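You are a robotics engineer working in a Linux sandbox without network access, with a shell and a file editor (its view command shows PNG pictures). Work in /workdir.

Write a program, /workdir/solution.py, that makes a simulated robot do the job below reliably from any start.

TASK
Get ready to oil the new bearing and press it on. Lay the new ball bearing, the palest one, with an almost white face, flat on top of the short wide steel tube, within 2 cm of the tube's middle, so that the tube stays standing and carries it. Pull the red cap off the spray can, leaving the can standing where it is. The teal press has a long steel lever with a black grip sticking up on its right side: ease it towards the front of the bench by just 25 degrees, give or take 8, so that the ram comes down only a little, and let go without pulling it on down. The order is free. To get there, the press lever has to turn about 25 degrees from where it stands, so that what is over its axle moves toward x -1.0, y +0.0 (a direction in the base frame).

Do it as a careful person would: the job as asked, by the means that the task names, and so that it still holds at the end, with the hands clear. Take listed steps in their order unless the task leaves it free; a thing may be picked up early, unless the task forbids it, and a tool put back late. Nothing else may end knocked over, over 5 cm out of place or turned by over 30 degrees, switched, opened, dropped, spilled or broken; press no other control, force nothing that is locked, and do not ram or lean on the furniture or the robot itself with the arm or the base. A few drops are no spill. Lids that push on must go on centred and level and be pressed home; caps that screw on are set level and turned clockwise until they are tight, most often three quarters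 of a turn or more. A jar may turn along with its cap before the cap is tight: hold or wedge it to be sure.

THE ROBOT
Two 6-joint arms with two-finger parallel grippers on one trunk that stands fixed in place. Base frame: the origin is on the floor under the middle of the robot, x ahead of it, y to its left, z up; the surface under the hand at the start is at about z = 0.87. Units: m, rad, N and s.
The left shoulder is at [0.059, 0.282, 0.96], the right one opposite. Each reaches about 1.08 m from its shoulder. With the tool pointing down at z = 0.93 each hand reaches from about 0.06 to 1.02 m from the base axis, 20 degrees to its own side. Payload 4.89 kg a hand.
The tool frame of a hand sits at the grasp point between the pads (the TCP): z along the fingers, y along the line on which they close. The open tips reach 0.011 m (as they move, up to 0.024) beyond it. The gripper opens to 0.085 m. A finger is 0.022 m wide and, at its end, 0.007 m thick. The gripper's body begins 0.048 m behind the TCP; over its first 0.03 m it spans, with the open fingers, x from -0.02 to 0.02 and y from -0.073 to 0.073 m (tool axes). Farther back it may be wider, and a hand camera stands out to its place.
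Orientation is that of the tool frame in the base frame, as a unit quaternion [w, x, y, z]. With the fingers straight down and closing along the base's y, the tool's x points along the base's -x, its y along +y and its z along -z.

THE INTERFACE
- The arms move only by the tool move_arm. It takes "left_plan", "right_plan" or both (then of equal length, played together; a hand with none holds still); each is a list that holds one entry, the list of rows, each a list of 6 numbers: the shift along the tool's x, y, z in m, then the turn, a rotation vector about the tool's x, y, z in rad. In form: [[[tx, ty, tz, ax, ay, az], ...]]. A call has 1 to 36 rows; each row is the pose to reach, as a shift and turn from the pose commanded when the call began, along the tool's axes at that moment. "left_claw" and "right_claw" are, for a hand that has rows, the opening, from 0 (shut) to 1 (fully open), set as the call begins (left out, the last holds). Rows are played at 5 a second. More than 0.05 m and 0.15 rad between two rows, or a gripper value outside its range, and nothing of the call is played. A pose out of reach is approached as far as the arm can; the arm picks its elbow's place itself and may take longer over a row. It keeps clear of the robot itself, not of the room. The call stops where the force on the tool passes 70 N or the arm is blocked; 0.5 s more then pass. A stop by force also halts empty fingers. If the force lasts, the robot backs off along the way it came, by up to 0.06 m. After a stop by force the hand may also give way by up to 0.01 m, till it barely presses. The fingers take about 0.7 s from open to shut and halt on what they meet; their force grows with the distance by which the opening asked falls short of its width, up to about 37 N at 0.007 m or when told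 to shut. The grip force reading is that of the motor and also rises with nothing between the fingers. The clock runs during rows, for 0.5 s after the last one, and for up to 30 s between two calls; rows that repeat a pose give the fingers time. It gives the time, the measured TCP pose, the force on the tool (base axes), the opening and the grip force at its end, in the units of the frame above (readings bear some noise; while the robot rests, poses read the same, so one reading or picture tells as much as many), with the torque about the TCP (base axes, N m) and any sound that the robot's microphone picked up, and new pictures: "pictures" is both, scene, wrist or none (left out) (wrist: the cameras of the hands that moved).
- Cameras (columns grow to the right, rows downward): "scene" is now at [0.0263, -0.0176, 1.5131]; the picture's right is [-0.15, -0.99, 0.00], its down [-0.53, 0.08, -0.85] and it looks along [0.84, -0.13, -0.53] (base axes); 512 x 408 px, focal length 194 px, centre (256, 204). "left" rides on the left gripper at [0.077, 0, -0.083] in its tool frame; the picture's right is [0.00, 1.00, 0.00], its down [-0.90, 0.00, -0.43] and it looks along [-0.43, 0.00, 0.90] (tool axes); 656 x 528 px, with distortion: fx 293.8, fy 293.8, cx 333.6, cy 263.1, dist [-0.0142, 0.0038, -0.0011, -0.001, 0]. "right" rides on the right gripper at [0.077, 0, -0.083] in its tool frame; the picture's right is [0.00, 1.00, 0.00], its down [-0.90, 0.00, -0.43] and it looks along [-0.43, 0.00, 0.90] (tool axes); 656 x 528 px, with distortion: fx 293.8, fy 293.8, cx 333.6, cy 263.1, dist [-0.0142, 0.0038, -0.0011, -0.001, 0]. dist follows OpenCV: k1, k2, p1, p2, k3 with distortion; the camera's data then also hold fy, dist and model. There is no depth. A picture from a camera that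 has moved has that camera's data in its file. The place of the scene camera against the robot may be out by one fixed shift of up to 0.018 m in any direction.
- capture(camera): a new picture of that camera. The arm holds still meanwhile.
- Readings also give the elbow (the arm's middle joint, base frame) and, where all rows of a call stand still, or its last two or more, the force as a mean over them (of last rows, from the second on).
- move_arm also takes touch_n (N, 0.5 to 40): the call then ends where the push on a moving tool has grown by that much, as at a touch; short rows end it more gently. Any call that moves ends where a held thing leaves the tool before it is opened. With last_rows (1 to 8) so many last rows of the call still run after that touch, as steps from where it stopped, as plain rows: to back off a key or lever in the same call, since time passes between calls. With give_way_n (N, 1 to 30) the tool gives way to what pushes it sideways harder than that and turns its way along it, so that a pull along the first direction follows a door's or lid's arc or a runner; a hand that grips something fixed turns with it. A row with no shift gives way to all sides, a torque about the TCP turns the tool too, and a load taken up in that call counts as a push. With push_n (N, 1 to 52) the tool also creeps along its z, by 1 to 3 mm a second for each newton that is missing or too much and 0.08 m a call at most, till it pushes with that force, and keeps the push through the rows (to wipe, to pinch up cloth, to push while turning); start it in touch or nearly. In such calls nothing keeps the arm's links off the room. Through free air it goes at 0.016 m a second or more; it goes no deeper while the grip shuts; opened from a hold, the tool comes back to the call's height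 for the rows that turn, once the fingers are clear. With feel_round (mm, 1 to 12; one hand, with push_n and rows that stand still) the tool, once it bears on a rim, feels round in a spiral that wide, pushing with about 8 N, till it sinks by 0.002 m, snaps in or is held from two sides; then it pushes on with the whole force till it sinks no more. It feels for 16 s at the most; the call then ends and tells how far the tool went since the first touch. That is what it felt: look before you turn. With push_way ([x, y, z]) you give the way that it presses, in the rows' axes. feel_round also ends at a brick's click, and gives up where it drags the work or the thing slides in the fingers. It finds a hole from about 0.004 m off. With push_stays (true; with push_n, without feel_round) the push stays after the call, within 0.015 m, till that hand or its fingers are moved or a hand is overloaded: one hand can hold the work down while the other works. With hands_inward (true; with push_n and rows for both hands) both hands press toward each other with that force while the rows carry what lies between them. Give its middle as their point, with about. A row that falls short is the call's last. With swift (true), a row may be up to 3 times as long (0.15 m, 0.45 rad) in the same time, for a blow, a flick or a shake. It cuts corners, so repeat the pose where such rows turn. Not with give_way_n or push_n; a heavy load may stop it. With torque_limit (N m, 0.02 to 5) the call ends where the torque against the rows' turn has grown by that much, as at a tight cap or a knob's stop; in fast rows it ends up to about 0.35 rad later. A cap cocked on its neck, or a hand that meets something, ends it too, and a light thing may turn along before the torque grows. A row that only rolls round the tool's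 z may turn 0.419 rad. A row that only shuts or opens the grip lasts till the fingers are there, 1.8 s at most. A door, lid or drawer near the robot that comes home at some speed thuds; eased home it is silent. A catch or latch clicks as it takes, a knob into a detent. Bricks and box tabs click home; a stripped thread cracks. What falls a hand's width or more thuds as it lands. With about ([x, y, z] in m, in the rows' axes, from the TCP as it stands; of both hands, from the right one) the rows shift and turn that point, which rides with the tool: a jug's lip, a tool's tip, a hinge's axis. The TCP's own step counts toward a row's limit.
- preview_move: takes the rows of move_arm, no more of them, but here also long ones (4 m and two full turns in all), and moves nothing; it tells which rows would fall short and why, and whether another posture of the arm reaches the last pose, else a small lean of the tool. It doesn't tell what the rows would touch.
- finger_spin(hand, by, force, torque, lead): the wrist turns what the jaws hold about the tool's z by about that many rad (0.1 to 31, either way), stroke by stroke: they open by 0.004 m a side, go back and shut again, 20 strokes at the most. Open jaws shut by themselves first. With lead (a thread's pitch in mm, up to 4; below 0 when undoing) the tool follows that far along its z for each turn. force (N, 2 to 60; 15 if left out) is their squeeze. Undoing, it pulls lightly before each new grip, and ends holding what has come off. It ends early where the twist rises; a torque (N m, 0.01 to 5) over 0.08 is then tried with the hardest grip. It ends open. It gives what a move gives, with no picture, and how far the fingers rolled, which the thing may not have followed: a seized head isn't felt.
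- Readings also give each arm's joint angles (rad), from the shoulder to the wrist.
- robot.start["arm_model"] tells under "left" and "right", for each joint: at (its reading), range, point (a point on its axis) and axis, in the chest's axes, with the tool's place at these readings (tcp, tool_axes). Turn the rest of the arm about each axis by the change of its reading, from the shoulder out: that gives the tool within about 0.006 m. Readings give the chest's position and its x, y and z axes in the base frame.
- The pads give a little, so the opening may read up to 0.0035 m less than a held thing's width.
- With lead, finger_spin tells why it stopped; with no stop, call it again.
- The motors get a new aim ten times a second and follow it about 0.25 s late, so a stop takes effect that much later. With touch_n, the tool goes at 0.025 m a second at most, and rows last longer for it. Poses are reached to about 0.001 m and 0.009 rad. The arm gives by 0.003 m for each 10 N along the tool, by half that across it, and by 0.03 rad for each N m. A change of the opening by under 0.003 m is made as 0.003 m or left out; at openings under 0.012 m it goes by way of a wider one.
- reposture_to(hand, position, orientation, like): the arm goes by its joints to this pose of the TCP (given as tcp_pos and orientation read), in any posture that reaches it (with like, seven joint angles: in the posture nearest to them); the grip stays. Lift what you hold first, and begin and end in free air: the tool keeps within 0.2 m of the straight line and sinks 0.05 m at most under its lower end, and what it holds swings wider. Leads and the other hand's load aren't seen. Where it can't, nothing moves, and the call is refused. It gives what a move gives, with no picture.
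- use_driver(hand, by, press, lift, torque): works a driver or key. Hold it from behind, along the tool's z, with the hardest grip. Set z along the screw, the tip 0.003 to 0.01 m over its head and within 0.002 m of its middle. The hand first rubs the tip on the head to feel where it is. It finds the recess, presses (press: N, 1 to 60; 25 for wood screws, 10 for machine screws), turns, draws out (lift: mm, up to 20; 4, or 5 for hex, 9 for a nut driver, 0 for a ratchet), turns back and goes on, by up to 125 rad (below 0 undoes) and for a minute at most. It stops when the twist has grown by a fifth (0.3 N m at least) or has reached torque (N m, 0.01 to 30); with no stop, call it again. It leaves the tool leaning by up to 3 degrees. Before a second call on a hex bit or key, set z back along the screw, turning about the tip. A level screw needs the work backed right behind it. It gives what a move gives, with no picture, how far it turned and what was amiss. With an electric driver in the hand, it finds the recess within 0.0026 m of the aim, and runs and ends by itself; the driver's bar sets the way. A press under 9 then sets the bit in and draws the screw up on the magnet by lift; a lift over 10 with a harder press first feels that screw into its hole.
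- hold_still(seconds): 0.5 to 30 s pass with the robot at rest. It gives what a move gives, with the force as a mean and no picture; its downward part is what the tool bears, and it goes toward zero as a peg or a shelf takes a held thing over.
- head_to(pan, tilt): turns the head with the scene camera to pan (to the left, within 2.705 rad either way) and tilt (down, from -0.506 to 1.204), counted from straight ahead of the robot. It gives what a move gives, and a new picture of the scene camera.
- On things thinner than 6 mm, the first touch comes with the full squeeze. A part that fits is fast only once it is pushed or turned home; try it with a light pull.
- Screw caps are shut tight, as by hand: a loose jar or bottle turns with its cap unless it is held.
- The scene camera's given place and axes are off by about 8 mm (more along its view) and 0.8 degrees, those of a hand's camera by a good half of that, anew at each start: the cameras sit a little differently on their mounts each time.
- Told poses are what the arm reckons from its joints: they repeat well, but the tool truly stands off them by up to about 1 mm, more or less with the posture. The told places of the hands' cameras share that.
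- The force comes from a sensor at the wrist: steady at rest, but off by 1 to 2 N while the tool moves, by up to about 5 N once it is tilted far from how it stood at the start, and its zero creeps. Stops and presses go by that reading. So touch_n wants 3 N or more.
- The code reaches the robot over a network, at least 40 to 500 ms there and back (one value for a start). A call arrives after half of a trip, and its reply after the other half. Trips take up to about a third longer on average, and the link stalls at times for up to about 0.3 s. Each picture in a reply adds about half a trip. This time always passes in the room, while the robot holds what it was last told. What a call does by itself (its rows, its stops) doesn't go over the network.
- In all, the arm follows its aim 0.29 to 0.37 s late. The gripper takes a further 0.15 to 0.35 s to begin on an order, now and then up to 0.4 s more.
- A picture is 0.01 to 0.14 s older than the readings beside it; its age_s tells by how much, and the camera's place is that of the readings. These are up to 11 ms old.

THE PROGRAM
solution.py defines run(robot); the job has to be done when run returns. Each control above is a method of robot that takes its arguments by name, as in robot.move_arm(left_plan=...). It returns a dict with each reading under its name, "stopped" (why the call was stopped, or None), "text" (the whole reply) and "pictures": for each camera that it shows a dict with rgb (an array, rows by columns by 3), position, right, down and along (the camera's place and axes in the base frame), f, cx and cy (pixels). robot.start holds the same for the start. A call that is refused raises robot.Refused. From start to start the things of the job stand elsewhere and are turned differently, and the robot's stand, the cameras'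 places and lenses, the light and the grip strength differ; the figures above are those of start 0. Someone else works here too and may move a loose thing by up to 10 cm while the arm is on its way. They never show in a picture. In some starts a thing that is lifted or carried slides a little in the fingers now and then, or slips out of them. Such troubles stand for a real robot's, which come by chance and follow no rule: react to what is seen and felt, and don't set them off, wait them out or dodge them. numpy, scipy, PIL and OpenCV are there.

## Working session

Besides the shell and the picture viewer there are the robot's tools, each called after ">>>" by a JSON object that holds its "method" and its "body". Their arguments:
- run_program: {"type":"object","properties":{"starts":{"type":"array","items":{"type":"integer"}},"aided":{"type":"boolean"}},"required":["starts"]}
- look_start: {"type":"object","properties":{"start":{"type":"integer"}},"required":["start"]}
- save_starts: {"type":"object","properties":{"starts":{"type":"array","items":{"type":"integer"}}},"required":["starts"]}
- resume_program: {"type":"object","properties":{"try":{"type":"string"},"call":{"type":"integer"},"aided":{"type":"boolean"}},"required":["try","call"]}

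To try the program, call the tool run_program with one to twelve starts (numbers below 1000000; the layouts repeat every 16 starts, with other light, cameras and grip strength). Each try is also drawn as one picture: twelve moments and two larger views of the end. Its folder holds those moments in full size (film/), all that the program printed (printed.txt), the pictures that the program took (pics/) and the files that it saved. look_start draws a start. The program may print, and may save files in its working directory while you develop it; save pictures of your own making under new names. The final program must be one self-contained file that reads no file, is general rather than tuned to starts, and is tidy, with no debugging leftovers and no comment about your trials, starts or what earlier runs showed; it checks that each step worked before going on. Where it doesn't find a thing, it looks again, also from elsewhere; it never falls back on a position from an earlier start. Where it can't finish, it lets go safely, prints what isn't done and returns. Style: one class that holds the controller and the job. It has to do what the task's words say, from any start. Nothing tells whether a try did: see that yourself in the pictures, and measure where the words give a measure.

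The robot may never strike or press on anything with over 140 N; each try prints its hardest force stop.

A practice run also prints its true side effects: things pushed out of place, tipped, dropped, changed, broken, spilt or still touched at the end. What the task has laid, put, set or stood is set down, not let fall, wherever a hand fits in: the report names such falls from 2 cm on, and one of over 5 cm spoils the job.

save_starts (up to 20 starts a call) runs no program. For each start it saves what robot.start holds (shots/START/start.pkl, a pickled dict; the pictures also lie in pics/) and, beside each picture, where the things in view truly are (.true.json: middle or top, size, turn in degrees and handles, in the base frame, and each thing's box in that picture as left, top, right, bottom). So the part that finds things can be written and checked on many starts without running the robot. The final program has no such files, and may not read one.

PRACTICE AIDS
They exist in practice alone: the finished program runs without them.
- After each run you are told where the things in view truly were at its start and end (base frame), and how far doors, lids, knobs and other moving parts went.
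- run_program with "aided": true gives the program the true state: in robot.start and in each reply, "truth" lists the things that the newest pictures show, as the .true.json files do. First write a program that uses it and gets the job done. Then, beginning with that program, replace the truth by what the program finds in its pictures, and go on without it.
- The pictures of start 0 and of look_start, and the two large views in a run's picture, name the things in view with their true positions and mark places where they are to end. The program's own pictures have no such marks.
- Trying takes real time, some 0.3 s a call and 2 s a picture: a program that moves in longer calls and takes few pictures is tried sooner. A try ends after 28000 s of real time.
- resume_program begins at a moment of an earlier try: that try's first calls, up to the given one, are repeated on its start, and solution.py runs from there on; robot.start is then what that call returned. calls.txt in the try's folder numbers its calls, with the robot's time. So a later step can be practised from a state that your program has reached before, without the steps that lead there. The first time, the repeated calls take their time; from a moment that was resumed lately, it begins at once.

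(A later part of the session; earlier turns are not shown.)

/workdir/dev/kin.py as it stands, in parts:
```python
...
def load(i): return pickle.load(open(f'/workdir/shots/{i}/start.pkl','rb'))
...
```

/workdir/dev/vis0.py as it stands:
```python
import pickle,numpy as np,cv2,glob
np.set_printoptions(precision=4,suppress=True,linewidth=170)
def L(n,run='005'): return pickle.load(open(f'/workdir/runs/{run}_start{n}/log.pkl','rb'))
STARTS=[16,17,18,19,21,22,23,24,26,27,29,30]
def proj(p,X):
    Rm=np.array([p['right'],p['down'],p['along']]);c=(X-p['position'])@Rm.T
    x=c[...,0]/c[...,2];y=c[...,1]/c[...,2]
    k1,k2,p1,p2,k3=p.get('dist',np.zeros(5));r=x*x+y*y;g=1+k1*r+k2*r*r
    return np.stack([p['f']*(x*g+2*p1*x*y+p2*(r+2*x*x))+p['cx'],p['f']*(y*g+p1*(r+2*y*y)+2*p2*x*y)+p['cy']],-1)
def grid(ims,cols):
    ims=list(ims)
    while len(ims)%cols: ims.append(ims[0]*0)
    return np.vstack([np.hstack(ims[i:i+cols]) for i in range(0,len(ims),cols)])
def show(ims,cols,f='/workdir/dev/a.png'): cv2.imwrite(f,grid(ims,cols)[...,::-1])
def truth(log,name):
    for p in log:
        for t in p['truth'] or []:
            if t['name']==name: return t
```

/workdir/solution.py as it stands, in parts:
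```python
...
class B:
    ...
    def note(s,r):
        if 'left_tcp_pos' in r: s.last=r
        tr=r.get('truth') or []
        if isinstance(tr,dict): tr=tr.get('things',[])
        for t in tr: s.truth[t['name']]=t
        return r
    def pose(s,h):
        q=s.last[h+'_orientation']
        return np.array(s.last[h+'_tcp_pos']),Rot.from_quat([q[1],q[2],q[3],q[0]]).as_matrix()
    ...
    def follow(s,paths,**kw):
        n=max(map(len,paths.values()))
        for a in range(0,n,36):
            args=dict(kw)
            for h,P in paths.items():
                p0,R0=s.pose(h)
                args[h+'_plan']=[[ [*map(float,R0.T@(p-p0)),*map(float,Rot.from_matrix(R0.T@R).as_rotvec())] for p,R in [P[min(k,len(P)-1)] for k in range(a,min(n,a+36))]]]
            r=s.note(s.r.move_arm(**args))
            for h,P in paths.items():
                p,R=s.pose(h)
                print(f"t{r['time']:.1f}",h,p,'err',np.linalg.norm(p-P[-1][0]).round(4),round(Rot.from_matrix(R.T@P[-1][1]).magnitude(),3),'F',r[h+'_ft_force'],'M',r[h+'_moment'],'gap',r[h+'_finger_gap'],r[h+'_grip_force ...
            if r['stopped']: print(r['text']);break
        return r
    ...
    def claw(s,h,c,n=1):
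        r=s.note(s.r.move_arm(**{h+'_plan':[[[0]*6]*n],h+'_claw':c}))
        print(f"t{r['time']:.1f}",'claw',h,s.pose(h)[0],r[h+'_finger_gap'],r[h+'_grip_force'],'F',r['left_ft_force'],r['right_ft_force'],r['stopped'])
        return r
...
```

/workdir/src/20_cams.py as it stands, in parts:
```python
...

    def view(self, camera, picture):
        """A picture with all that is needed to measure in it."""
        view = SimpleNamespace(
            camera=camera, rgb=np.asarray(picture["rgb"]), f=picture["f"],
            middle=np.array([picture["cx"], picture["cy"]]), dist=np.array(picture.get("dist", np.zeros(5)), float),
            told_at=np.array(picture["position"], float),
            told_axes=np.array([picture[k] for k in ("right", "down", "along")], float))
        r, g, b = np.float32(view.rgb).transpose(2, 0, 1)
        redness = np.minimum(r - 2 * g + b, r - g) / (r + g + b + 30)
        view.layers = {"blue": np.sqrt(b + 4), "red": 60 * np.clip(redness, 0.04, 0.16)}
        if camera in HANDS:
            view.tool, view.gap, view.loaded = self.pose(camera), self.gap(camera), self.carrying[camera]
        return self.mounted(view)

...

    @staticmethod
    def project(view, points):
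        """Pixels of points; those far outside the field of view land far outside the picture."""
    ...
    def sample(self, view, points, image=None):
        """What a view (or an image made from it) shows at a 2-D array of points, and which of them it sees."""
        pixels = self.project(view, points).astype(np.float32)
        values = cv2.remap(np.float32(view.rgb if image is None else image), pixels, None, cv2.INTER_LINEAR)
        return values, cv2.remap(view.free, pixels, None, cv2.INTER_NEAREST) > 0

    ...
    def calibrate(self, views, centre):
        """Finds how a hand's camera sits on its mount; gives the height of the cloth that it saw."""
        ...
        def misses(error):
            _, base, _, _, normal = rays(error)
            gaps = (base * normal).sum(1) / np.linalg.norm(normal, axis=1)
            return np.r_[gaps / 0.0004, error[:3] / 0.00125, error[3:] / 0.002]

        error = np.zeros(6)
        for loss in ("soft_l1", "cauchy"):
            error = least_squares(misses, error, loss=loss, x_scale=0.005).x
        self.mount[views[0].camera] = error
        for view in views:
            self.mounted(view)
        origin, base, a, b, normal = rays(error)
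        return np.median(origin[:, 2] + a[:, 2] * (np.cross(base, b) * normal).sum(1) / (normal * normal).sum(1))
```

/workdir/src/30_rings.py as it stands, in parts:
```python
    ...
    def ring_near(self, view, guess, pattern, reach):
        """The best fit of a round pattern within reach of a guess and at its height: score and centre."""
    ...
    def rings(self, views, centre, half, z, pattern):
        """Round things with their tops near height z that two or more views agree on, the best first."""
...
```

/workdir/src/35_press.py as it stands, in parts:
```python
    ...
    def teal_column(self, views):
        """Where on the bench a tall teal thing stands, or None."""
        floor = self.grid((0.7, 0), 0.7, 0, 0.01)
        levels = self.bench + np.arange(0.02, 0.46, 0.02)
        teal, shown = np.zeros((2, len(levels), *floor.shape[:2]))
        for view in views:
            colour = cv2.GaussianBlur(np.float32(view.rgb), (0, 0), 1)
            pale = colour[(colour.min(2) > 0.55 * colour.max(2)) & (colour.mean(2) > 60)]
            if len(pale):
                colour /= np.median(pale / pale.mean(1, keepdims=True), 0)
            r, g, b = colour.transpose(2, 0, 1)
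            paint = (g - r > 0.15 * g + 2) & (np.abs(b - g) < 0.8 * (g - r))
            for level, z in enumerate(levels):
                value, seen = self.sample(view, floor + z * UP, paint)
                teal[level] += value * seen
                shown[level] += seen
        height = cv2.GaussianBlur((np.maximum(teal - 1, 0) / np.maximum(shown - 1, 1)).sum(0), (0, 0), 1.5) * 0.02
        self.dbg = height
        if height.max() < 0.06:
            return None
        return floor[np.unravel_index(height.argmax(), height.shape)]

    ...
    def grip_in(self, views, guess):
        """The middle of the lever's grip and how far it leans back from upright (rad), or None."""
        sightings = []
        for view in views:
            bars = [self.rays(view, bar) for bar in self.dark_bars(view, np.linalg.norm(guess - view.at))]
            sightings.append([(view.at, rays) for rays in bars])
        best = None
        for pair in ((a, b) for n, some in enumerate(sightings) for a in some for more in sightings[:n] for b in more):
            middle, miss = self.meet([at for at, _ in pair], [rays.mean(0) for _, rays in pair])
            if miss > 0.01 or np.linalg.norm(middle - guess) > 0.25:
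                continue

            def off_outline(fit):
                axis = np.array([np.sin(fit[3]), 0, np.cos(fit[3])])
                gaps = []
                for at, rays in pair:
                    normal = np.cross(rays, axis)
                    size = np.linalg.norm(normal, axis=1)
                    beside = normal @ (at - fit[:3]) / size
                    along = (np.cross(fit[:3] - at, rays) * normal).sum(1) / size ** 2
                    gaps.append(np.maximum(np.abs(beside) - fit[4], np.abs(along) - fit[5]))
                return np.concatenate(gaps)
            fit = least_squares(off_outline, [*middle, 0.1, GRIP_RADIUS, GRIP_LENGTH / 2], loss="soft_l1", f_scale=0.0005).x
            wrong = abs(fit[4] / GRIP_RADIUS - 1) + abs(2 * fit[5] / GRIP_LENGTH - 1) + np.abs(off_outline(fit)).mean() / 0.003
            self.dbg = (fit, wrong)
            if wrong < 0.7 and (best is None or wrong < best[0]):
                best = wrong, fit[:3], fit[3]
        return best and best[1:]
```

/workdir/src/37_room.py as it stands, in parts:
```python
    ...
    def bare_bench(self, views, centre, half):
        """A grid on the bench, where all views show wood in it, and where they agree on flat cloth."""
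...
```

View /workdir/dev/a.png

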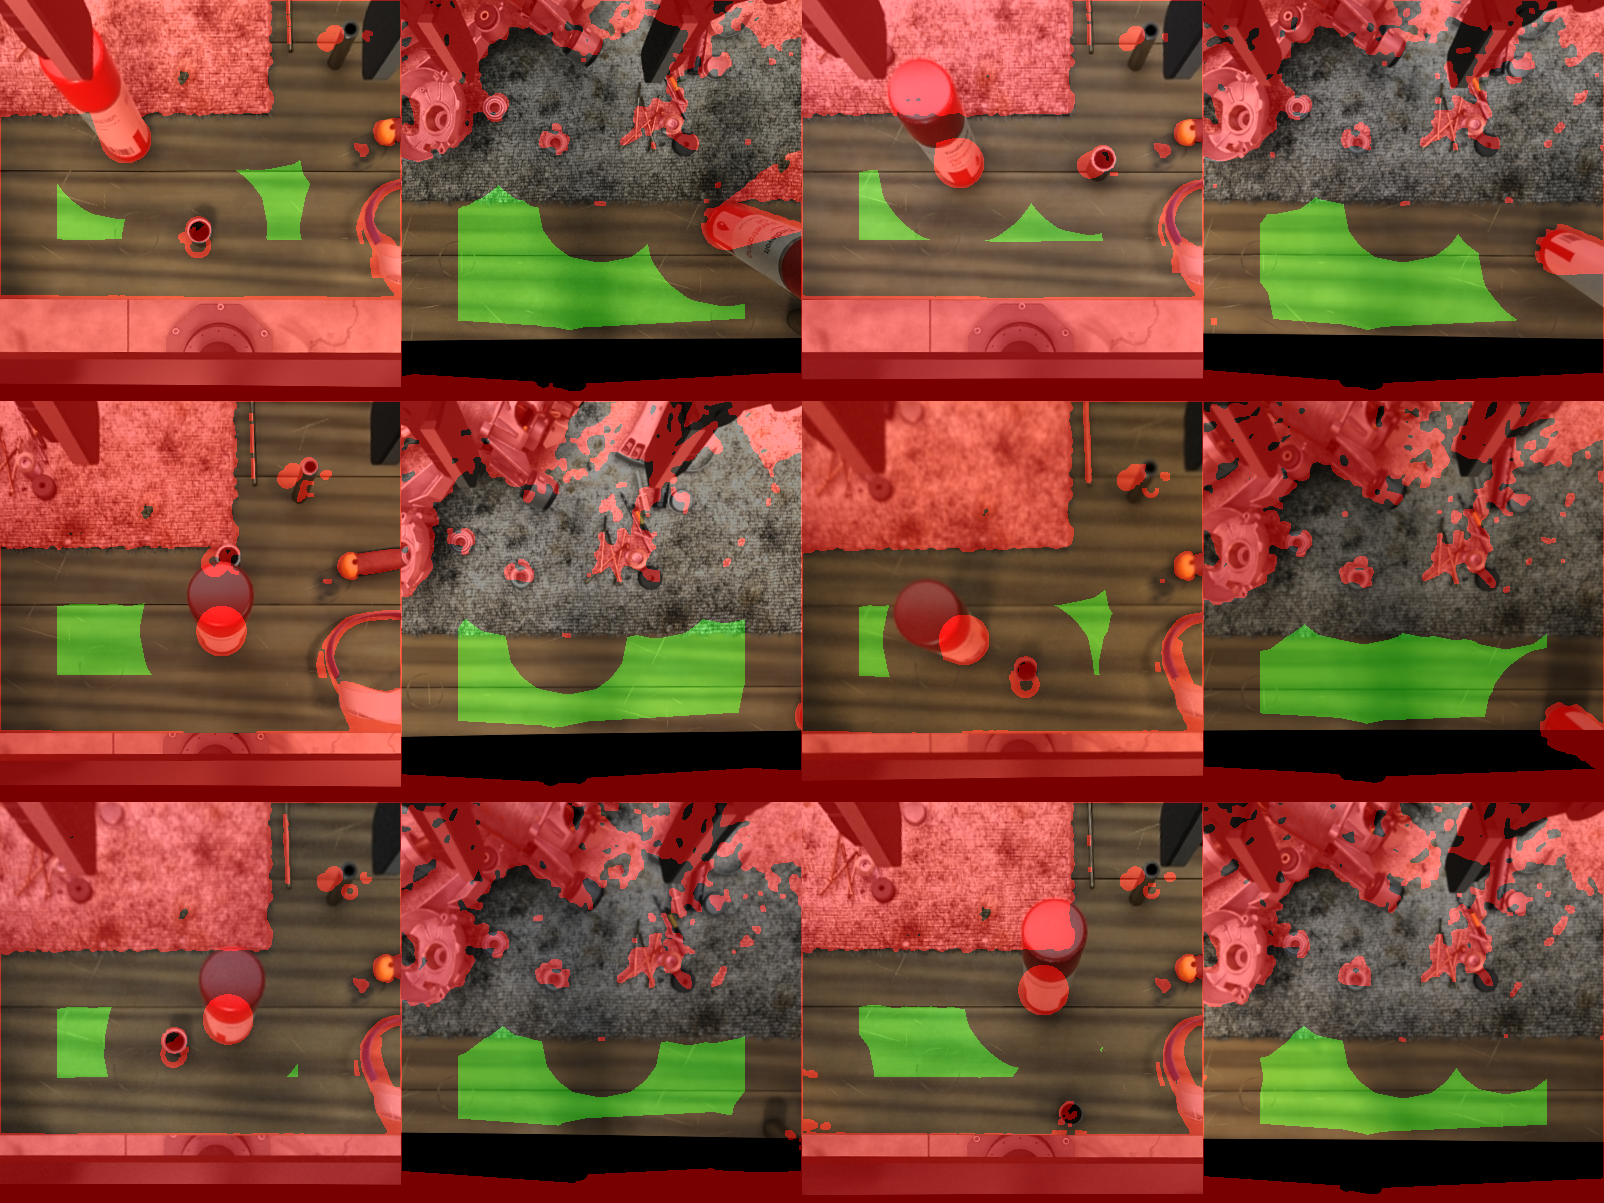

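```bash
cd /workdir/src && cat > 00_head.py <<'EOF'
"""Pulls the cap off the spray can, eases the press lever and lays the new bearing on the wide tube.

A pose of a hand is written as a spot: x, y, z of the TCP, then yaw and tilt in degrees. At tilt 0 the
fingers point straight down; tilt tips them toward the direction yaw, with the camera behind and below them.
"""
from types import SimpleNamespace

import cv2
import numpy as np
from scipy.optimize import least_squares
from scipy.spatial.transform import Rotation

HANDS = ("left", "right")
UP = np.array([0.0, 0.0, 1.0])
ATTEMPTS = 5

# The hand, in its tool frame (m).
FULL_GAP = 0.085
CAMERA = np.array([0.077, 0.0, -0.083])
SIGHT = np.array([-0.33, 0.0, 0.944])  # a line of sight that passes well clear of the fingers
HAND_BALLS = (  # x, y, z and radius of balls that cover the hand behind its fingers
    (0, 0.054, -0.048, 0.025), (0, -0.054, -0.048, 0.025), (0, 0.054, -0.078, 0.025), (0, -0.054, -0.078, 0.025),
    (0, 0.018, -0.072, 0.028), (0, -0.018, -0.072, 0.028), (0.082, 0, -0.1, 0.025), (0.05, 0, -0.1, 0.02),
    (-0.04, 0, -0.1, 0.023), (0, 0, -0.125, 0.042), (0, 0, -0.17, 0.042), (0, 0, -0.22, 0.042), (0, 0, -0.27, 0.042))
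PICK_GAP, PICK_REACH = 0.055, 0.021  # opening for the bearing, and how far the tips then reach past the TCP

# Where the hands wait and begin to look, and the slants (yaw, tilt) from which they look at a place.
PARKED = {"left": (0.42, 0.5, 1.22, 0, 0), "right": (0.42, -0.52, 1.22, 0, 0)}
AREA = {"left": (0.62, 0.36), "right": (0.52, -0.04)}
SLANTS = ((55, 8), (0, -22), (-55, 8))
OVERHEAD = 0.25  # height of the TCP over the bench at which the hand clears all loose things

# Sizes of the parts (m).
CLOTH = 0.007
BEARING_RADIUS, BEARING_HEIGHT = 0.0175, 0.011
TUBE_RADIUS, TUBE_HEIGHT = 0.017, 0.04
CAN_RADIUS, CAN_HEIGHT, CAP_HEIGHT, NOZZLE_HEIGHT = 0.033, 0.176, 0.046, 0.163
GRIP_RADIUS, GRIP_LENGTH, GRIP_HEIGHT, LEVER_LENGTH = 0.013, 0.11, 0.63, 0.255
LEVER_TURN = np.radians(25)

# Round things seen from above: their shade at some radii (mm) in one layer of the picture, the
# height of a side wall that looks like the top (m), and the least score that counts as a find.
BEARING = SimpleNamespace(name="bearing", layer="blue", radii=(6.5, 8.5, 10, 11, 14, 15, 16.3, 17.5, 19),
                          shades=(0.3, 1, 0.75, 0.9, 0.9, 0.63, 0.88, 0.58, 0.45), wall=0, least=0.63)
TUBE = SimpleNamespace(name="tube", layer="blue", radii=(12.7, 14.5, 16.2, 17.8, 21),
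                       shades=(0, 1, 1, 0.6, 0.6), wall=0, least=0.7)
CAP = SimpleNamespace(name="cap", layer="red", radii=(30, 35, 43), shades=(1, 0, 0), wall=CAP_HEIGHT, least=0.8)


class BenchJob:
    """The controller of both arms and their cameras, and the three steps of the job."""

    def __init__(self, robot):
        self.robot = robot
        self.reading = robot.start
        self.carrying = dict.fromkeys(HANDS, False)
        self.mount = {hand: np.zeros(6) for hand in HANDS}  # shift and turn of each camera from its told place
        self.views = {hand: [self.view(hand, robot.start["pictures"][hand])] for hand in HANDS}
        self.bench = 0.87
        self.can = self.tube = self.loose_cap = None  # the middles of their tops, as last seen
        self.cap_pulled = False
        self.axle = self.lever_goal = self.grip = None
        self.bearing_lead = np.array(AREA["left"])  # where the new bearing is to be looked for
        self.old_bearings = []

EOF
cat > 10_arms.py <<'EOF'
    # ------------------------------------------------------------------ arms

    def pose(self, hand):
        w, x, y, z = self.reading[hand + "_orientation"]
        return np.array(self.reading[hand + "_tcp_pos"]), Rotation.from_quat([x, y, z, w]).as_matrix()

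    def place(self, hand):
        """The spot at which a hand is."""
        position, axes = self.pose(hand)
        yaw = np.arctan2(-axes[0, 1], axes[1, 1])
        tilt = np.arctan2(axes[:2, 2] @ (np.cos(yaw), np.sin(yaw)), -axes[2, 2])
        return np.r_[position, np.degrees([yaw, tilt])]

    def gap(self, hand):
        return self.reading[hand + "_finger_gap"]

    def force(self, hand):
        return np.array(self.reading[hand + "_ft_force"])

    @staticmethod
    def axes(spots):
        """The tool's axes, as columns, at one or many spots."""
        yaw, tilt = np.moveaxis(np.radians(np.asarray(spots)[..., -2:]), -1, 0)
        side = np.stack([-np.sin(yaw), np.cos(yaw), 0 * yaw], -1)
        along = np.stack([np.cos(yaw) * np.sin(tilt), np.sin(yaw) * np.sin(tilt), -np.cos(tilt)], -1)
        return np.stack([np.cross(side, along), side, along], -1)

    @staticmethod
    def shifted(spot, shift):
        return spot + np.r_[shift, 0, 0]

    def aimed(self, target, yaw, tilt, distance):
        """The spot from which a hand's camera sees a target at that distance."""
        return np.r_[target - self.axes((yaw, tilt)) @ (CAMERA + distance * SIGHT), yaw, tilt]

    @staticmethod
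    def path(corners, step):
        """Spots along straight lines from the first corner through the others, one for each row."""
        spots = []
        for start, end in zip(corners, corners[1:]):
            change = np.subtract(end, start)
            rows = int(max(np.linalg.norm(change[:3]) / step, np.hypot(*change[3:]) / 7)) + 1
            spots.extend(start + change * row / rows for row in range(1, rows + 1))
        return np.array(spots)

    def move(self, ways, step=0.04, settle=2, **options):
        """Takes hands through lists of spots. True if a touch that was asked for ended the move."""
        paths = {hand: self.path([self.place(hand), *spots], step) for hand, spots in ways.items()}
        count = max(map(len, paths.values())) + settle
        for first in range(0, count, 36):
            plans = {}
            for hand, path in paths.items():
                position, axes = self.pose(hand)
                spots = path[np.minimum(np.arange(first, min(first + 36, count)), len(path) - 1)]
                turns = Rotation.from_matrix(axes.T @ self.axes(spots)).as_rotvec()
                plans[hand + "_plan"] = [np.c_[(spots[:, :3] - position) @ axes, turns].tolist()]
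            self.reading = self.robot.move_arm(**plans, **options)
            stopped = self.reading["stopped"]
            for hand in HANDS:
                if self.carrying[hand] and (self.gap(hand) < self.carrying[hand] - 0.006 or "left" in str(stopped).split(":")[-1]):
                    self.carrying[hand] = False
                    raise RuntimeError(f"what the {hand} hand carried has slipped out")
            if stopped and "touch_n" in options:
                return True
            if stopped:
                raise RuntimeError(f"the arm was stopped: {stopped}")
        for hand, path in paths.items():
            miss = self.place(hand) - path[-1]
            if np.linalg.norm(miss[:3]) > 0.015 or np.abs(miss[3:]).max() > 6:
                raise RuntimeError(f"the {hand} hand does not get to {path[-1].round(2)}")
        return False

    def go(self, hand, *spots, **options):
        return self.move({hand: spots}, **options)

    def feel(self, hand, spot, newtons):
        """Goes slowly toward a spot; True if the hand touched something on the way."""
        return self.go(hand, spot, step=0.003, settle=0, touch_n=newtons)

    def fingers(self, hand, gap):
        """Opens or shuts a hand where it is."""
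        self.reading = self.robot.move_arm(**{hand + "_plan": [[[0.0] * 6]], hand + "_claw": min(gap / FULL_GAP, 1.0)})

    def grasp(self, hand, width, name):
        self.fingers(hand, 0)
        if abs(self.gap(hand) - width) > 0.005:
            raise RuntimeError(f"the fingers missed the {name}: their gap is {self.gap(hand):.3f} m")

    def release(self, hand):
        self.carrying[hand] = False
        self.fingers(hand, self.gap(hand) + 0.019)

    def set_down(self, hand):
        """Lowers what a hand carries until it rests on something, and lets go."""
        spot = self.place(hand)
        spot[2] = self.bench + 0.012
        self.feel(hand, spot, 3)
        self.release(hand)

    def withdraw(self, hand):
        """Lets go safely, backs out along the fingers, rises and parks the hand."""
        if self.carrying[hand]:
            self.set_down(hand)
        elif self.reading[hand + "_grip_force"] > 5:
            self.release(hand)
        spot = self.place(hand)
        way = []
        if spot[2] < self.bench + OVERHEAD or spot[4] > 80:
            back = self.shifted(spot, -0.12 * self.axes(spot)[:, 2])
            way = [back, self.shifted(back, UP * max(self.bench + OVERHEAD + 0.03 - back[2], 0))]
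        if np.abs(spot - PARKED[hand]).max() > 1 or np.linalg.norm(spot[:3] - PARKED[hand][:3]) > 0.02:
            self.go(hand, *way, PARKED[hand], settle=0)
        if self.gap(hand) < FULL_GAP - 0.003:
            self.fingers(hand, FULL_GAP)

    def balls(self, spots, gap, load=0.0):
        """Centres and radii of balls that cover a hand at some spots, with a load of that radius."""
        tips = [(0, side * (gap / 2 + 0.006), z, 0.013) for side in (1, -1) for z in (0.011, -0.012)]
        balls = np.array([*HAND_BALLS, *tips, (0, 0, 0.01, load)])
        return spots[..., None, :3] + balls[:, :3] @ np.swapaxes(self.axes(spots), -1, -2), balls[:, 3]

    def clearance(self, spots, posts, gap, load=0.0):
        """The least distance of a hand along a path from upright posts (x, y, top, radius)."""
        centres, radii = self.balls(spots, gap, load)
        least = np.full(spots.shape[:-2], 1.0)
        for x, y, top, radius in posts:
            beside, above = np.hypot(centres[..., 0] - x, centres[..., 1] - y) - radius, centres[..., 2] - top
            distance = np.where(above > 0, np.hypot(np.maximum(beside, 0), above), beside) - radii
            least = np.minimum(least, distance.min((-2, -1)))
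        return least

EOF
python - <<'EOF'
s=open('20_cams.py').read()
a=s.index('    def view(self');b=s.index('    @staticmethod\n    def project')
s=s[:a]+'''    def view(self, hand, picture):
        """A picture of a hand's camera with all that is needed to measure in it."""
        r, g, b = np.float32(picture["rgb"]).transpose(2, 0, 1)
        redness = np.minimum(r - 2 * g + b, r - g) / (r + g + b + 30)
        return self.mounted(SimpleNamespace(
            hand=hand, tool=self.pose(hand), gap=self.gap(hand), rgb=np.float32(picture["rgb"]),
            layers={"blue": np.sqrt(b + 4), "red": 60 * np.clip(redness, 0.04, 0.16)},
            f=picture["f"], middle=np.array([picture["cx"], picture["cy"]]),
            dist=np.array(picture.get("dist", np.zeros(5)), float), told_at=np.array(picture["position"], float),
            told_axes=np.array([picture[axis] for axis in ("right", "down", "along")], float)))

    def look(self, hand):
        return self.view(hand, self.robot.capture(camera=hand)["pictures"][hand])

    def look_from(self, hand, spots):
        views = []
        for spot in spots:
            self.go(hand, spot)
            views.append(self.look(hand))
        return views

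    def search(self, hand, centre, z):
        """Yields sets of views of the bench from several sides: about centre first, then about other places."""
        for shift in ((0, 0), (-0.08, 0.12), (-0.08, -0.12), (0.1, 0)):
            target = np.r_[np.clip(np.add(centre[:2], shift), (0.3, -0.2), (0.7, 0.55)), z]
            self.views[hand] = self.look_from(hand, [self.aimed(target, *slant, 0.36) for slant in SLANTS])
            yield self.views[hand], target

    def mounted(self, view):
        """Sets the camera's true place in a view and marks the pixels that its own hand leaves free."""
        error = self.mount[view.hand]
        view.at = view.told_at + error[:3] @ view.told_axes
        view.axes = Rotation.from_rotvec(error[3:]).as_matrix() @ view.told_axes
        view.free = np.ones(view.rgb.shape[:2], np.uint8)
        pad = view.gap / 2
        slices = ((0.013, pad - 0.002, pad + 0.016, 0.026), (0.022, pad - 0.006, pad + 0.04, -0.03), (0.022, 0.01, 0.08, -0.07))
        for side in (1, -1):
            self.hide(view, [(a * x, side * y, z) for x, *ys, z in slices for y in ys for a in (1, -1)])
        self.hide(view, [(x, y, z) for x in (-0.024, 0.024) for y in (-0.05, 0.05) for z in (-0.046, -0.07)])
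        return view

    def hide(self, view, corners):
        """Marks the pixels behind a solid with these corners (tool frame) as not free."""
        position, axes = view.tool
        outline = self.project(view, position + np.array(corners) @ axes.T)
        cv2.fillConvexPoly(view.free, cv2.convexHull(outline.astype(np.int32)), 0)

'''+s[b:]
s=s.replace('views[0].camera','views[0].hand')
open('20_cams.py','w').write(s)
s=open('30_rings.py').read()
s+='''    def confirm(self, view, pattern, guess, reach):
        """Where the top of a thing is now; it has to be within reach of where it was."""
        score, top = self.ring_near(view, guess, pattern, reach + 0.003)
        if score < pattern.least or np.linalg.norm(top - guess) > reach:
            raise RuntimeError(f"the {pattern.name} is no longer where it was")
        return top

    def paleness(self, views, top):
        """The logarithm of the brightness of a bearing's face in each view; NaN where it is hidden."""
        turn = np.linspace(0, 2 * np.pi, 72, endpoint=False)
        face = np.linspace(0.0115, 0.014, 5)[:, None, None] * np.stack([np.cos(turn), np.sin(turn), 0 * turn], -1)
        shades = []
        for view in views:
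            score, centre = self.ring_near(view, top, BEARING, 0.003)
            colour, seen = self.sample(view, centre + face)
            shades.append(np.log(colour.mean() + 1) if seen.all() and score > 0.35 else np.nan)
        return np.array(shades)

'''
open('30_rings.py','w').write(s)
s=open('35_press.py').read()
s=s.replace("        self.dbg = height\n","").replace("            self.dbg = (fit, wrong)\n","").replace("np.float32(view.rgb)","view.rgb")
open('35_press.py','w').write(s)
EOF
cat > 50_job.py <<'EOF'
    # ------------------------------------------------------------------ the job

    def run(self):
        steps = (("pulling the cap off the can", self.cap_is_off, self.pull_cap),
                 ("easing the press lever", self.lever_is_eased, self.ease_lever),
                 ("laying the bearing on the tube", self.bearing_is_laid, self.lay_bearing))
        ready = any(self.guarded(self.set_up_cameras) for _ in range(2))
        undone = [name for name, check, act in steps if not (ready and self.carry_out(check, act))]
        print("Not done: " + "; ".join(undone) if undone else "All three steps are done.")

    def carry_out(self, check, act):
        """Looks whether a step is done and works on it until it is, or the attempts are used up."""
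        for attempt in range(ATTEMPTS + 1):
            if self.guarded(lambda: check() or (attempt < ATTEMPTS and act())):
                return True
        return False

    def guarded(self, work):
        """Runs a piece of work and parks both hands after it, whatever came of it. Gives its result."""
        result = None
        for part in (work, lambda: self.withdraw("right"), lambda: self.withdraw("left")):
            try:
                result = part() or result
            except (RuntimeError, self.robot.Refused) as trouble:
                print(f"At {self.reading['time']:.0f} s: {trouble}.")
        return result

    def set_up_cameras(self):
        """Looks at the cloth from several sides with both hands to learn how their cameras sit."""
        sway = 0.03 * (len(self.views["left"]) > 1)
        for slant in SLANTS:
            self.move({hand: [self.aimed(np.r_[AREA[hand], self.bench], *slant, distance + sway)]
                       for hand, distance in zip(HANDS, (0.36, 0.42))})
            for hand in HANDS:
                self.views[hand].append(self.look(hand))
        self.bench = np.mean([self.calibrate(self.views[hand], np.add(AREA[hand], (0.04, 0))) for hand in HANDS]) - CLOTH
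        return True

    def posts(self):
        """The things of the job that stand on the bench, as upright posts (x, y, top, radius)."""
        posts = []
        if self.can is not None and self.cap_pulled:
            posts += [(*self.can[:2], self.can[2] - CAP_HEIGHT + 0.008, CAN_RADIUS),
                      (*self.can[:2], self.can[2] - CAN_HEIGHT + NOZZLE_HEIGHT, 0.016)]
        elif self.can is not None:
            posts.append((*self.can, CAN_RADIUS))
        if self.loose_cap is not None:
            posts.append((*self.loose_cap, CAN_RADIUS))
        return posts

    def tube_posts(self):
        return [] if self.tube is None else [(*self.tube, TUBE_RADIUS)]

    # ------------------------------------------------------------------ the cap

    def cap_is_off(self):
        lead = np.add(AREA["right"], (-0.1, 0)) if self.can is None else self.can
        for views, centre in self.search("right", lead, self.bench + CAN_HEIGHT / 2):
            tubes = self.rings(views, centre, 0.35, self.bench + TUBE_HEIGHT + CLOTH / 2, TUBE)
            if tubes:
                self.tube = tubes[0].top
            caps = self.rings(views, centre, 0.3, self.bench + CAN_HEIGHT + CLOTH / 2, CAP)
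            if caps:
                self.can, self.cap_pulled, self.loose_cap = caps[0].top, False, None
                return False
            if self.cap_pulled:
                caps = self.rings(views, centre, 0.35, self.bench + CAP_HEIGHT + CLOTH / 2, CAP)
                if caps:
                    self.loose_cap = caps[0].top
                return True
        raise RuntimeError("the spray can is not to be seen")

    def pull_cap(self):
        """The left hand holds the can from the side while the right pulls the cap off and stands it aside."""
        bare = self.bare_bench(self.views["right"], self.can, 0.33)
        yaw = self.hold_can() + 180
        on_cap = np.r_[self.can - 0.018 * UP, yaw, 0]
        way = self.way_for_cap(on_cap, *bare)
        self.go("right", self.shifted(on_cap, 0.05 * UP))
        if self.go("right", on_cap, touch_n=5):
            raise RuntimeError("the fingers met something on their way round the cap")
        self.grasp("right", 2 * CAN_RADIUS, "cap")
        at_rest = self.force("left")
        self.go("right", self.shifted(on_cap, 0.018 * UP), step=0.002)
        if self.force("left")[2] - at_rest[2] > 7:
            self.go("right", on_cap, step=0.003, touch_n=25)
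            raise RuntimeError("the cap has not come loose")
        if abs(self.gap("right") - 2 * CAN_RADIUS) > 0.008:
            raise RuntimeError("the fingers slid off the cap")
        self.carrying["right"], self.cap_pulled = self.gap("right"), True
        try:
            self.go("right", *way, step=0.02)
            self.set_down("right")
            self.loose_cap = self.place("right")[:3] + 0.018 * UP
        finally:
            self.feel("left", self.shifted(self.place("left"), -0.015 * UP), 3)

    def hold_can(self):
        """Takes the can with the left hand, watching it with the right camera on the way. Gives the hand's yaw."""
        def approach(yaw):
            back = -self.axes((yaw, 90))[:, 2]
            waist = self.can - (CAP_HEIGHT + 0.038) * UP
            return [np.r_[waist + distance * back + height * UP, yaw, 65]
                    for distance, height in ((0.18, 0.16), (0.12, 0.03), (0.07, 0), (0.005, 0))]

        def cost(yaw):
            room = self.clearance(self.path(approach(yaw), 0.02), self.tube_posts(), FULL_GAP)
            return abs(yaw + 110) / 10000 - min(room, 0.03)
        yaw = min(range(-135, -84, 5), key=cost)
        self.go("right", np.r_[self.can + 0.1 * UP, yaw + 180, 0])
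        for stage in range(4):
            self.can = self.confirm(self.look("right"), CAP, self.can, 0.03 if stage < 2 else 0.01)
            if self.go("left", approach(yaw)[stage], **({"touch_n": 5} if stage == 3 else {})):
                raise RuntimeError("the fingers met something on their way round the can")
        self.grasp("left", 2 * CAN_RADIUS, "can")
        self.can = self.confirm(self.look("right"), CAP, self.can, 0.01)
        return yaw

    def way_for_cap(self, on_cap, points, wood, flat):
        """Spots that take the cap up off the can and down to just over a free, level place."""
        places = points[::10, ::10].reshape(-1, 3)[:, :2]
        level = np.maximum(self.room(points, wood)(places), self.room(points, flat & ~wood)(places))
        away = np.linalg.norm(places - self.can[:2], axis=1)
        cost = away + 6 * np.maximum(0.085 - self.room(points, wood | flat)(places), 0) + 6 * np.maximum(0.045 - level, 0)
        if self.tube is not None:
            cost += 4 * np.maximum(0.15 - np.linalg.norm(places - self.tube[:2], axis=1), 0)
        centres, radii = self.balls(self.place("left"), self.gap("left"))
        posts = self.tube_posts() + [(x, y, z + r, r + 0.02) for (x, y, z), r in zip(centres, radii)]
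        posts.append((*self.can[:2], self.can[2] - CAN_HEIGHT + NOZZLE_HEIGHT, CAN_RADIUS))
        lifted = self.shifted(on_cap, 0.055 * UP)
        for number in np.argsort(np.where(away > 0.13, cost, np.inf))[:400]:
            aside = self.shifted(lifted, np.r_[places[number] - lifted[:2], 0] * 0.125 / away[number])
            over = np.r_[places[number], self.bench + CAP_HEIGHT + 0.01, on_cap[3:]]
            descent = self.path([aside, over, self.shifted(over, -0.028 * UP)], 0.02)
            if self.clearance(descent, posts, FULL_GAP, CAN_RADIUS + 0.01) > 0.015:
                return lifted, aside, over
        raise RuntimeError("there is no free place for the cap")

    # ------------------------------------------------------------------ the lever

    def find_press(self):
        views = []
        for yaw in (0, -35, 35):
            views += self.look_from("right", [(0.5, y, self.bench + 0.43, yaw, 55) for y in (-0.5, -0.22)])
            column = self.teal_column(views)
            if column is not None:
                return column
        raise RuntimeError("the press is not to be seen")

    def lever_lean(self):
        return np.arctan2(*(self.grip - self.axle)[[0, 2]])

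    def lever_is_eased(self):
        guess = self.find_press() + (self.bench + GRIP_HEIGHT) * UP if self.grip is None else self.grip
        views = []
        for yaws, distance in (((8, 32), 0.33), ((44, 20), 0.4), ((-5, -20), 0.4)):
            views += self.look_from("right", [self.aimed(guess, yaw, 72, distance) for yaw in yaws])
            found = self.grip_in(views, guess)
            if found:
                break
        else:
            raise RuntimeError("the lever's grip is not to be seen")
        self.grip, lean = found
        if self.axle is None:
            self.axle = self.grip - LEVER_LENGTH * np.array([np.sin(lean), 0, np.cos(lean)])
            self.lever_goal = lean - LEVER_TURN
        return abs(self.lever_lean() - self.lever_goal) < np.radians(4)

    def ease_lever(self):
        """Takes the grip from the front and leads it along its arc."""
        at_grip = np.r_[self.grip, 0, 90]
        self.go("right", self.shifted(at_grip, (-0.16, 0, 0)), right_claw=0.7)
        self.go("right", self.shifted(at_grip, (-0.05, 0, 0)))
        if self.go("right", at_grip, touch_n=8):
            raise RuntimeError("the fingers met something on their way round the lever's grip")
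        self.grasp("right", 2 * GRIP_RADIUS, "lever's grip")
        leans = np.linspace(self.lever_lean(), self.lever_goal, 6)[1:]
        arc = [self.axle + LEVER_LENGTH * np.array([np.sin(lean), 0, np.cos(lean)]) for lean in leans]
        self.go("right", *[np.r_[point, 0, 90] for point in arc], step=0.006)
        self.grip = arc[-1]
        self.fingers("right", 0.065)

    # ------------------------------------------------------------------ the bearing

    def bearing_is_laid(self):
        lead = AREA["right"] if self.tube is None else self.tube
        for views, centre in self.search("left", lead, self.bench + TUBE_HEIGHT):
            height = self.bench + TUBE_HEIGHT + CLOTH / 2
            if self.tube is not None:
                for bearing in self.rings(views, self.tube, 0.06, self.tube[2] + BEARING_HEIGHT, BEARING):
                    if np.linalg.norm(bearing.top - BEARING_HEIGHT * UP - self.tube) < 0.015:
                        return True
            tubes = self.rings(views, centre, 0.3, height, TUBE)
            if tubes:
                self.tube = tubes[0].top
                return False
        raise RuntimeError("the wide tube is not to be seen")

    def find_new_bearing(self):
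        """The top of the palest bearing on the bench."""
        for tries, (views, centre) in enumerate(self.search("left", self.bearing_lead, self.bench)):
            found = self.rings(views, centre, 0.25, self.bench + BEARING_HEIGHT + CLOTH / 2, BEARING)
            if self.old_bearings:
                found = [ring for ring in found
                         if all(np.linalg.norm(ring.top - old) > 0.02 for old in self.old_bearings)]
            elif len(found) < 2 and tries < 2:
                continue
            if found:
                shades = [self.paleness(views, ring.top) for ring in found]
                lead = [min(np.nansum(shade - other) for other in shades) for shade in shades]
                palest = found.pop(int(np.argmax(lead)))
                self.old_bearings += [ring.top for ring in found]
                self.bearing_lead = palest.top
                return palest.top
        raise RuntimeError("the new bearing is not to be seen")

    def pick_bearing(self):
        """Takes the new bearing by its outer ring, as low as the fingers can go."""
        top = self.find_new_bearing()
        points, wood, flat = self.bare_bench(self.views["left"], top, 0.12)
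        room = self.room(points, wood | flat | (np.linalg.norm((points - top)[..., :2], axis=2) < 0.027))

        def cost(yaw):
            spot = np.r_[top + 0.01 * UP, yaw, 0]
            tips, shoulders = (room(top + np.outer((-y, y), self.axes(spot)[:, 1])).min() for y in (0.034, 0.062))
            free = self.clearance(spot[None], self.posts() + self.tube_posts(), PICK_GAP)
            return abs(yaw - 20) / 30000 - min(tips, 0.018) - 0.3 * min(shoulders, 0.025) - 5 * min(free, 0.02)
        yaw = min(range(-90, 151, 15), key=cost)
        self.go("left", np.r_[top[:2], self.bench + OVERHEAD, yaw, 0], settle=0, left_claw=PICK_GAP / FULL_GAP)
        for height, reach in ((0.09, 0.02), (0.035, 0.008)):
            self.go("left", np.r_[top + height * UP, yaw, 0])
            top = self.confirm(self.look("left"), BEARING, top, reach)
        ground = np.r_[top + (PICK_REACH - BEARING_HEIGHT) * UP, yaw, 0]
        self.go("left", self.shifted(ground, 0.018 * UP), settle=1)
        self.feel("left", self.shifted(ground, -0.008 * UP), 4)
        if self.place("left")[2] > ground[2] + 0.004:
            raise RuntimeError("a finger came down on something beside the bearing")
        self.go("left", np.r_[top[:2], self.place("left")[2] + 0.0035, yaw, 0], settle=1)
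        self.grasp("left", 2 * BEARING_RADIUS, "bearing")
        self.carrying["left"] = self.gap("left")

    def bearing_in_hand(self, view):
        """Where the middle of the held bearing's lower face is from the TCP. Hides the bearing in the view."""
        position, axes = view.tool
        fits = [self.ring_near(view, position - depth * UP, BEARING, 0.01) for depth in np.arange(0.01, 0.023, 0.002)]
        score, top = max(fits, key=lambda fit: fit[0])
        if score < 0.5:
            raise RuntimeError("the bearing does not lie level in the fingers")
        turn = np.linspace(0, 2 * np.pi, 16)
        rim = (BEARING_RADIUS + 0.002) * np.stack([np.cos(turn), np.sin(turn), 0 * turn], -1)
        self.hide(view, np.r_[top + rim - position, top + rim - BEARING_HEIGHT * UP - position] @ axes)
        return top - BEARING_HEIGHT * UP - position

    def way_to_tube(self):
        """Spots that take the bearing, low and round the can, to a place beside the tube from where that is seen."""
        here, posts, level = self.place("left"), self.posts(), self.tube[2] + 0.045
        here[2] = level

        def squeeze(paths):
            return 30 * np.maximum(0.03 - self.clearance(paths, posts, PICK_GAP, BEARING_RADIUS), 0)
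        xs = np.arange(min(self.tube[0], 0.28), max(here[0], self.tube[0]) + 0.02, 0.03)
        ys = np.arange(min(here[1], self.tube[1]) - 0.12, max(here[1], self.tube[1]) + 0.02, 0.03)
        options = []
        for yaw in range(-90, 166, 15):
            over = np.r_[self.tube[:2], level, yaw, 0]
            for offset in ((-0.05, 0, 0), (0, 0.06, 0), (0, -0.06, 0)):
                beside = self.shifted(over, self.axes(over) @ offset)
                effort = abs(yaw - here[3]) / 1000 + 2 * squeeze(self.path([beside, over, self.shifted(over, -0.02 * UP)], 0.02))
                vias = np.array([(x, y, level, yaw, 0) for x in xs for y in ys])
                shares = np.linspace(0, 1, 12)[:, None]
                legs = np.concatenate([here + (vias - here)[:, None] * shares, beside + (vias - beside)[:, None] * shares], 1)
                length = np.linalg.norm((vias - here)[:, :2], axis=1) + np.linalg.norm((vias - beside)[:, :2], axis=1)
                costs = effort + length + squeeze(legs)
                options.append((costs.min(), [here, vias[costs.argmin()], beside]))
                high = (self.bench + OVERHEAD - level) * UP
                options.append((effort + 1.2, [self.shifted(here, high), self.shifted(beside, high), beside]))
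        return min(options, key=lambda option: option[0])[1]

    def lay_bearing(self):
        self.pick_bearing()
        try:
            for _ in range(3):
                self.go("left", *self.way_to_tube(), step=0.025)
                view, expected = self.look("left"), self.tube
                hang = self.bearing_in_hand(view)
                self.tube = self.confirm(view, TUBE, self.tube, 0.13)
                if np.linalg.norm(self.tube - expected) < 0.012:
                    break
            else:
                raise RuntimeError("the tube does not stay where it is")
            resting = np.r_[self.tube - hang, self.place("left")[3], 0]
            self.go("left", self.shifted(resting, 0.015 * UP), step=0.015)
            if not self.feel("left", self.shifted(resting, -0.01 * UP), 3):
                raise RuntimeError("the bearing did not come to rest on the tube")
            self.release("left")
        finally:
            self.bearing_lead = self.place("left")[:3]


def run(robot):
    BenchJob(robot).run()
EOF
cd ../dev && cat > dbg.py <<'EOF'


import pickle as _pk, builtins as _bi, traceback as _tb
_LOG = open('log.txt', 'w', buffering=1)
_V = []
def _f(a):
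    with np.printoptions(precision=4, suppress=True, linewidth=200):
        if isinstance(a, SimpleNamespace):
            return a.name if hasattr(a, 'name') else f'view{getattr(a, "n", "")}' if hasattr(a, 'rgb') else _f(list(vars(a).values()))
        if isinstance(a, (list, tuple)): return '[' + ' '.join(map(_f, a)) + ']'
        if isinstance(a, np.ndarray): return str(a) if a.size < 12 else f'arr{a.shape}'
        if isinstance(a, (float, np.floating)): return f'{a:.4f}'
        return str(a)
def _wrap(name):
    old = getattr(BenchJob, name)
    def new(self, *a, **k):
        try: r = old(self, *a, **k)
        except Exception as e:
            _bi.print(f'{self.reading["time"]:.1f}', name, _f(a), 'RAISED', repr(e), file=_LOG); raise
        _bi.print(f'{self.reading["time"]:.1f}', name, _f(a), '->', _f(r), file=_LOG); return r
    setattr(BenchJob, name, new)
for _n in 'calibrate rings confirm paleness teal_column grip_in way_for_cap way_to_tube bearing_in_hand cap_is_off lever_is_eased bearing_is_laid find_new_bearing hold_can'.split():
    _wrap(_n)
_view = BenchJob.view
def _newview(self, hand, picture):
    v = _view(self, hand, picture); v.n = len(_V)
    _V.append(dict(picture, cam=hand, tool=v.tool, gap=v.gap, t=self.reading['time'], n=v.n))
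    _bi.print(f'   view{v.n} {hand}', file=_LOG)
    return v
BenchJob.view = _newview
class _Spy:
    def __init__(s, r): s.r = r; s.start = r.start; s.Refused = r.Refused
    def __getattr__(s, n): return getattr(s.r, n)
    def move_arm(s, **k):
        r = s.r.move_arm(**k)
        for h in HANDS:
            if h + '_plan' in k:
                _bi.print(f'{r["time"]:.1f} {h[0]} n{len(k[h + "_plan"][0])}', {a: b for a, b in k.items() if 'plan' not in a} or '', r[h + '_tcp_pos'], 'F', r['left_ft_force'], r['right_ft_force'], 'gap', r[h + '_finger_gap'], r[h + '_grip_force'],
                          r['stopped'] or '', [l for l in r['text'].split('\n') if 'heard' in l] or '', file=_LOG)
        if r['stopped']: _bi.print('   TEXT', r['text'][:260].replace('\n', ' | '), file=_LOG)
        return r
def run(robot):
    job = BenchJob(_Spy(robot))
    try: job.run()
    except Exception: _tb.print_exc(file=_LOG); print(_tb.format_exc()[-300:])
    _pk.dump(dict(views=_V, mount=job.mount, bench=job.bench), open('log.pkl', 'wb'))
EOF
cat > build.sh <<'EOF'
#!/bin/bash
cd /workdir
if [ "$1" = final ]; then cat src/*.py > solution.py; else cat src/*.py dev/dbg.py > solution.py; fi
python -m pyflakes solution.py 2>/dev/null; python -c "import ast;ast.parse(open('solution.py').read())"; wc -l solution.py
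EOF
chmod +x build.sh; ./build.sh
cat > off.py <<'EOF'
import sys,glob,types,pickle,time,json
import numpy as np,cv2
from scipy.spatial.transform import Rotation as Rot
np.set_printoptions(precision=4,suppress=True,linewidth=170)
src=''.join(open(f).read() for f in sorted(glob.glob('/workdir/src/*.py')))
S=types.ModuleType('S');exec(compile(src,'sol','exec'),S.__dict__)
from vis0 import L,STARTS,show,truth,grid
class Fake:
    Refused=ValueError
    def __init__(s,n=0): s.start=pickle.load(open(f'/workdir/shots/{n%16}/start.pkl','rb'))
def job(n=0): return S.BenchJob(Fake(n))
def mk(J,p):
    J.pose=lambda h:p['tool'];J.gap=lambda h:p.get('gap',.085)
    v=J.view(p['cam'],p);v.tag=p.get('tag');del J.pose,J.gap
    return v
def ready(n):
    J=job(n);C=pickle.load(open('/workdir/dev/cal.pkl','rb'))
    for h in('left','right'): J.mount[h]=C[n,h]
    log=L(n);return J,[mk(J,p) for p in log if p['cam']!='scene'],log
def rerun(name):
    d=pickle.load(open(glob.glob(f'/workdir/runs/{name}/log.pkl')[0],'rb'));J=job(0);J.mount=d['mount'];J.bench=d['bench']
    return J,[mk(J,p) for p in d['views']]
def sel(V,cam,*tags): return [v for v in V if v.hand==cam and v.tag in tags]
def layout(i):
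    T={}
    for c in('scene','left','right'):
        for t in json.load(open(f'/workdir/shots/{i%16}/pics/000_{c}.true.json'))['things']: T[t['name']]=t
    return T
EOF
cat > t7.py <<'EOF'
from off import *
for i in range(16):
    T=layout(i);J=job(i)
    try: J.can=np.r_[T['penetrating oil can']['centre'][:2],1.046];J.tube=np.r_[T['wide drift tube']['centre'][:2],.91];b=T['new bearing']['centre']
    except KeyError as e: print(i,e);continue
    J.cap_pulled=True;J.place=lambda h:np.r_[b[:2],.9,15,0]
    t=time.time();w=J.way_to_tube();over=np.r_[J.tube[:2],.935,w[-1][3:]]
    print(i,J.can[:2],J.tube[:2],'via',w[1].round(2),'end',(w[2][:2]-J.tube[:2]).round(2),'clr %.3f %.3f'%(J.clearance(J.path(w,.01),J.posts(),.055,.0175),J.clearance(J.path([w[-1],over],.01),J.posts(),.055,.0175)),round(time.time()-t,1))
EOF
python t7.py
```

```text
889 solution.py
0 [0.512 0.111] [0.367 0.001] via [ 0.43  0.24  0.96 15.    0.  ] end [-0.02  0.06] clr 0.035 0.083 0.4
1 [0.348 0.095] [ 0.292 -0.06 ] via [0.49 0.   0.96 0.   0.  ] end [0.05 0.  ] clr 0.033 0.044 0.6
2 [ 0.393 -0.043] [0.357 0.034] via [  0.52   0.27   0.96 -30.     0.  ] end [0.03 0.05] clr 0.031 0.012 0.3
3 [0.448 0.006] [ 0.28  -0.008] via [ 0.58  0.41  0.96 15.    0.  ] end [-0.02  0.06] clr 0.064 0.077 0.4
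4 [0.438 0.111] [ 0.283 -0.072] via [ 0.34  0.23  0.96 15.    0.  ] end [-0.02  0.06] clr 0.040 0.129 0.4
5 [ 0.268 -0.03 ] [0.438 0.   ] via [ 0.55  0.3   0.96 15.    0.  ] end [-0.02  0.06] clr 0.057 0.039 0.3
6 [0.475 0.064] [ 0.468 -0.143] via [ 0.64  0.1   0.96 15.    0.  ] end [0.05 0.01] clr 0.033 0.087 0.5
7 [ 0.437 -0.063] [ 0.255 -0.097] via [ 0.5   0.26  0.96 15.    0.  ] end [-0.02  0.06] clr 0.064 0.093 0.4
8 [ 0.374 -0.033] [ 0.47  -0.042] via [  0.52   0.11   0.96 150.     0.  ] end [0.03 0.05] clr 0.041 0.017 0.4
9 [ 0.422 -0.049] [0.288 0.026] via [ 0.55  0.39  0.96 15.    0.  ] end [-0.02  0.06] clr 0.097 0.064 0.3
10 [0.361 0.056] [ 0.314 -0.036] via [ 0.46 -0.07  0.96 30.    0.  ] end [ 0.03 -0.05] clr 0.029 0.025 0.4
11 [0.343 0.016] [ 0.411 -0.083] via [ 0.52  0.13  0.96 90.    0.  ] end [0.06 0.  ] clr 0.037 0.040 0.4
12 [0.287 0.059] [ 0.284 -0.071] via [ 0.43  0.02  0.96 90.    0.  ] end [0.06 0.  ] clr 0.034 0.040 0.4
13 [ 0.338 -0.078] [0.445 0.038] via [ 0.55  0.31  0.96 15.    0.  ] end [-0.02  0.06] clr 0.103 0.046 0.3
14 [ 0.435 -0.082] [ 0.447 -0.169] via [ 0.58 -0.17  0.96 60.    0.  ] end [ 0.05 -0.03] clr 0.032 0.011 0.4
15 [0.359 0.066] [ 0.412 -0.139] via [0.49 0.01 0.96 0.   0.  ] end [0.   0.06] clr 0.030 0.055 0.5
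```

```bash
cd /workdir/src && python - <<'EOF'
s=open('50_job.py').read()
s=s.replace('''    def way_to_tube(self):''','''    def way_to_tube(self, room):''')
s=s.replace("self.posts(), self.tube[2] + 0.045","self.posts(), self.tube[2] + 0.05")
s=s.replace('''                costs = effort + length + squeeze(legs)
''','''                costs = effort + length + squeeze(legs) + 40 * length * np.maximum(0.04 - room(legs), 0).mean(1)
''')
s=s.replace('''    def pick_bearing(self):
        """Takes the new bearing by its outer ring, as low as the fingers can go."""
        top = self.find_new_bearing()
''','''    def pick_bearing(self, top):
        """Takes the bearing by its outer ring, as low as the fingers can go."""
''')
s=s.replace('''        self.pick_bearing()
        try:''','''        tube_views = self.views["left"]
        top = self.find_new_bearing()
        points, wood, flat = self.bare_bench(tube_views + self.views["left"], (top + self.tube) / 2, 0.42)
        self.pick_bearing(top)
        try:''')
s=s.replace("*self.way_to_tube(), step","*self.way_to_tube(self.room(points, wood | flat)), step")
open('50_job.py','w').write(s)
EOF
cd ../dev && ./build.sh
```

```text
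891 solution.py
```

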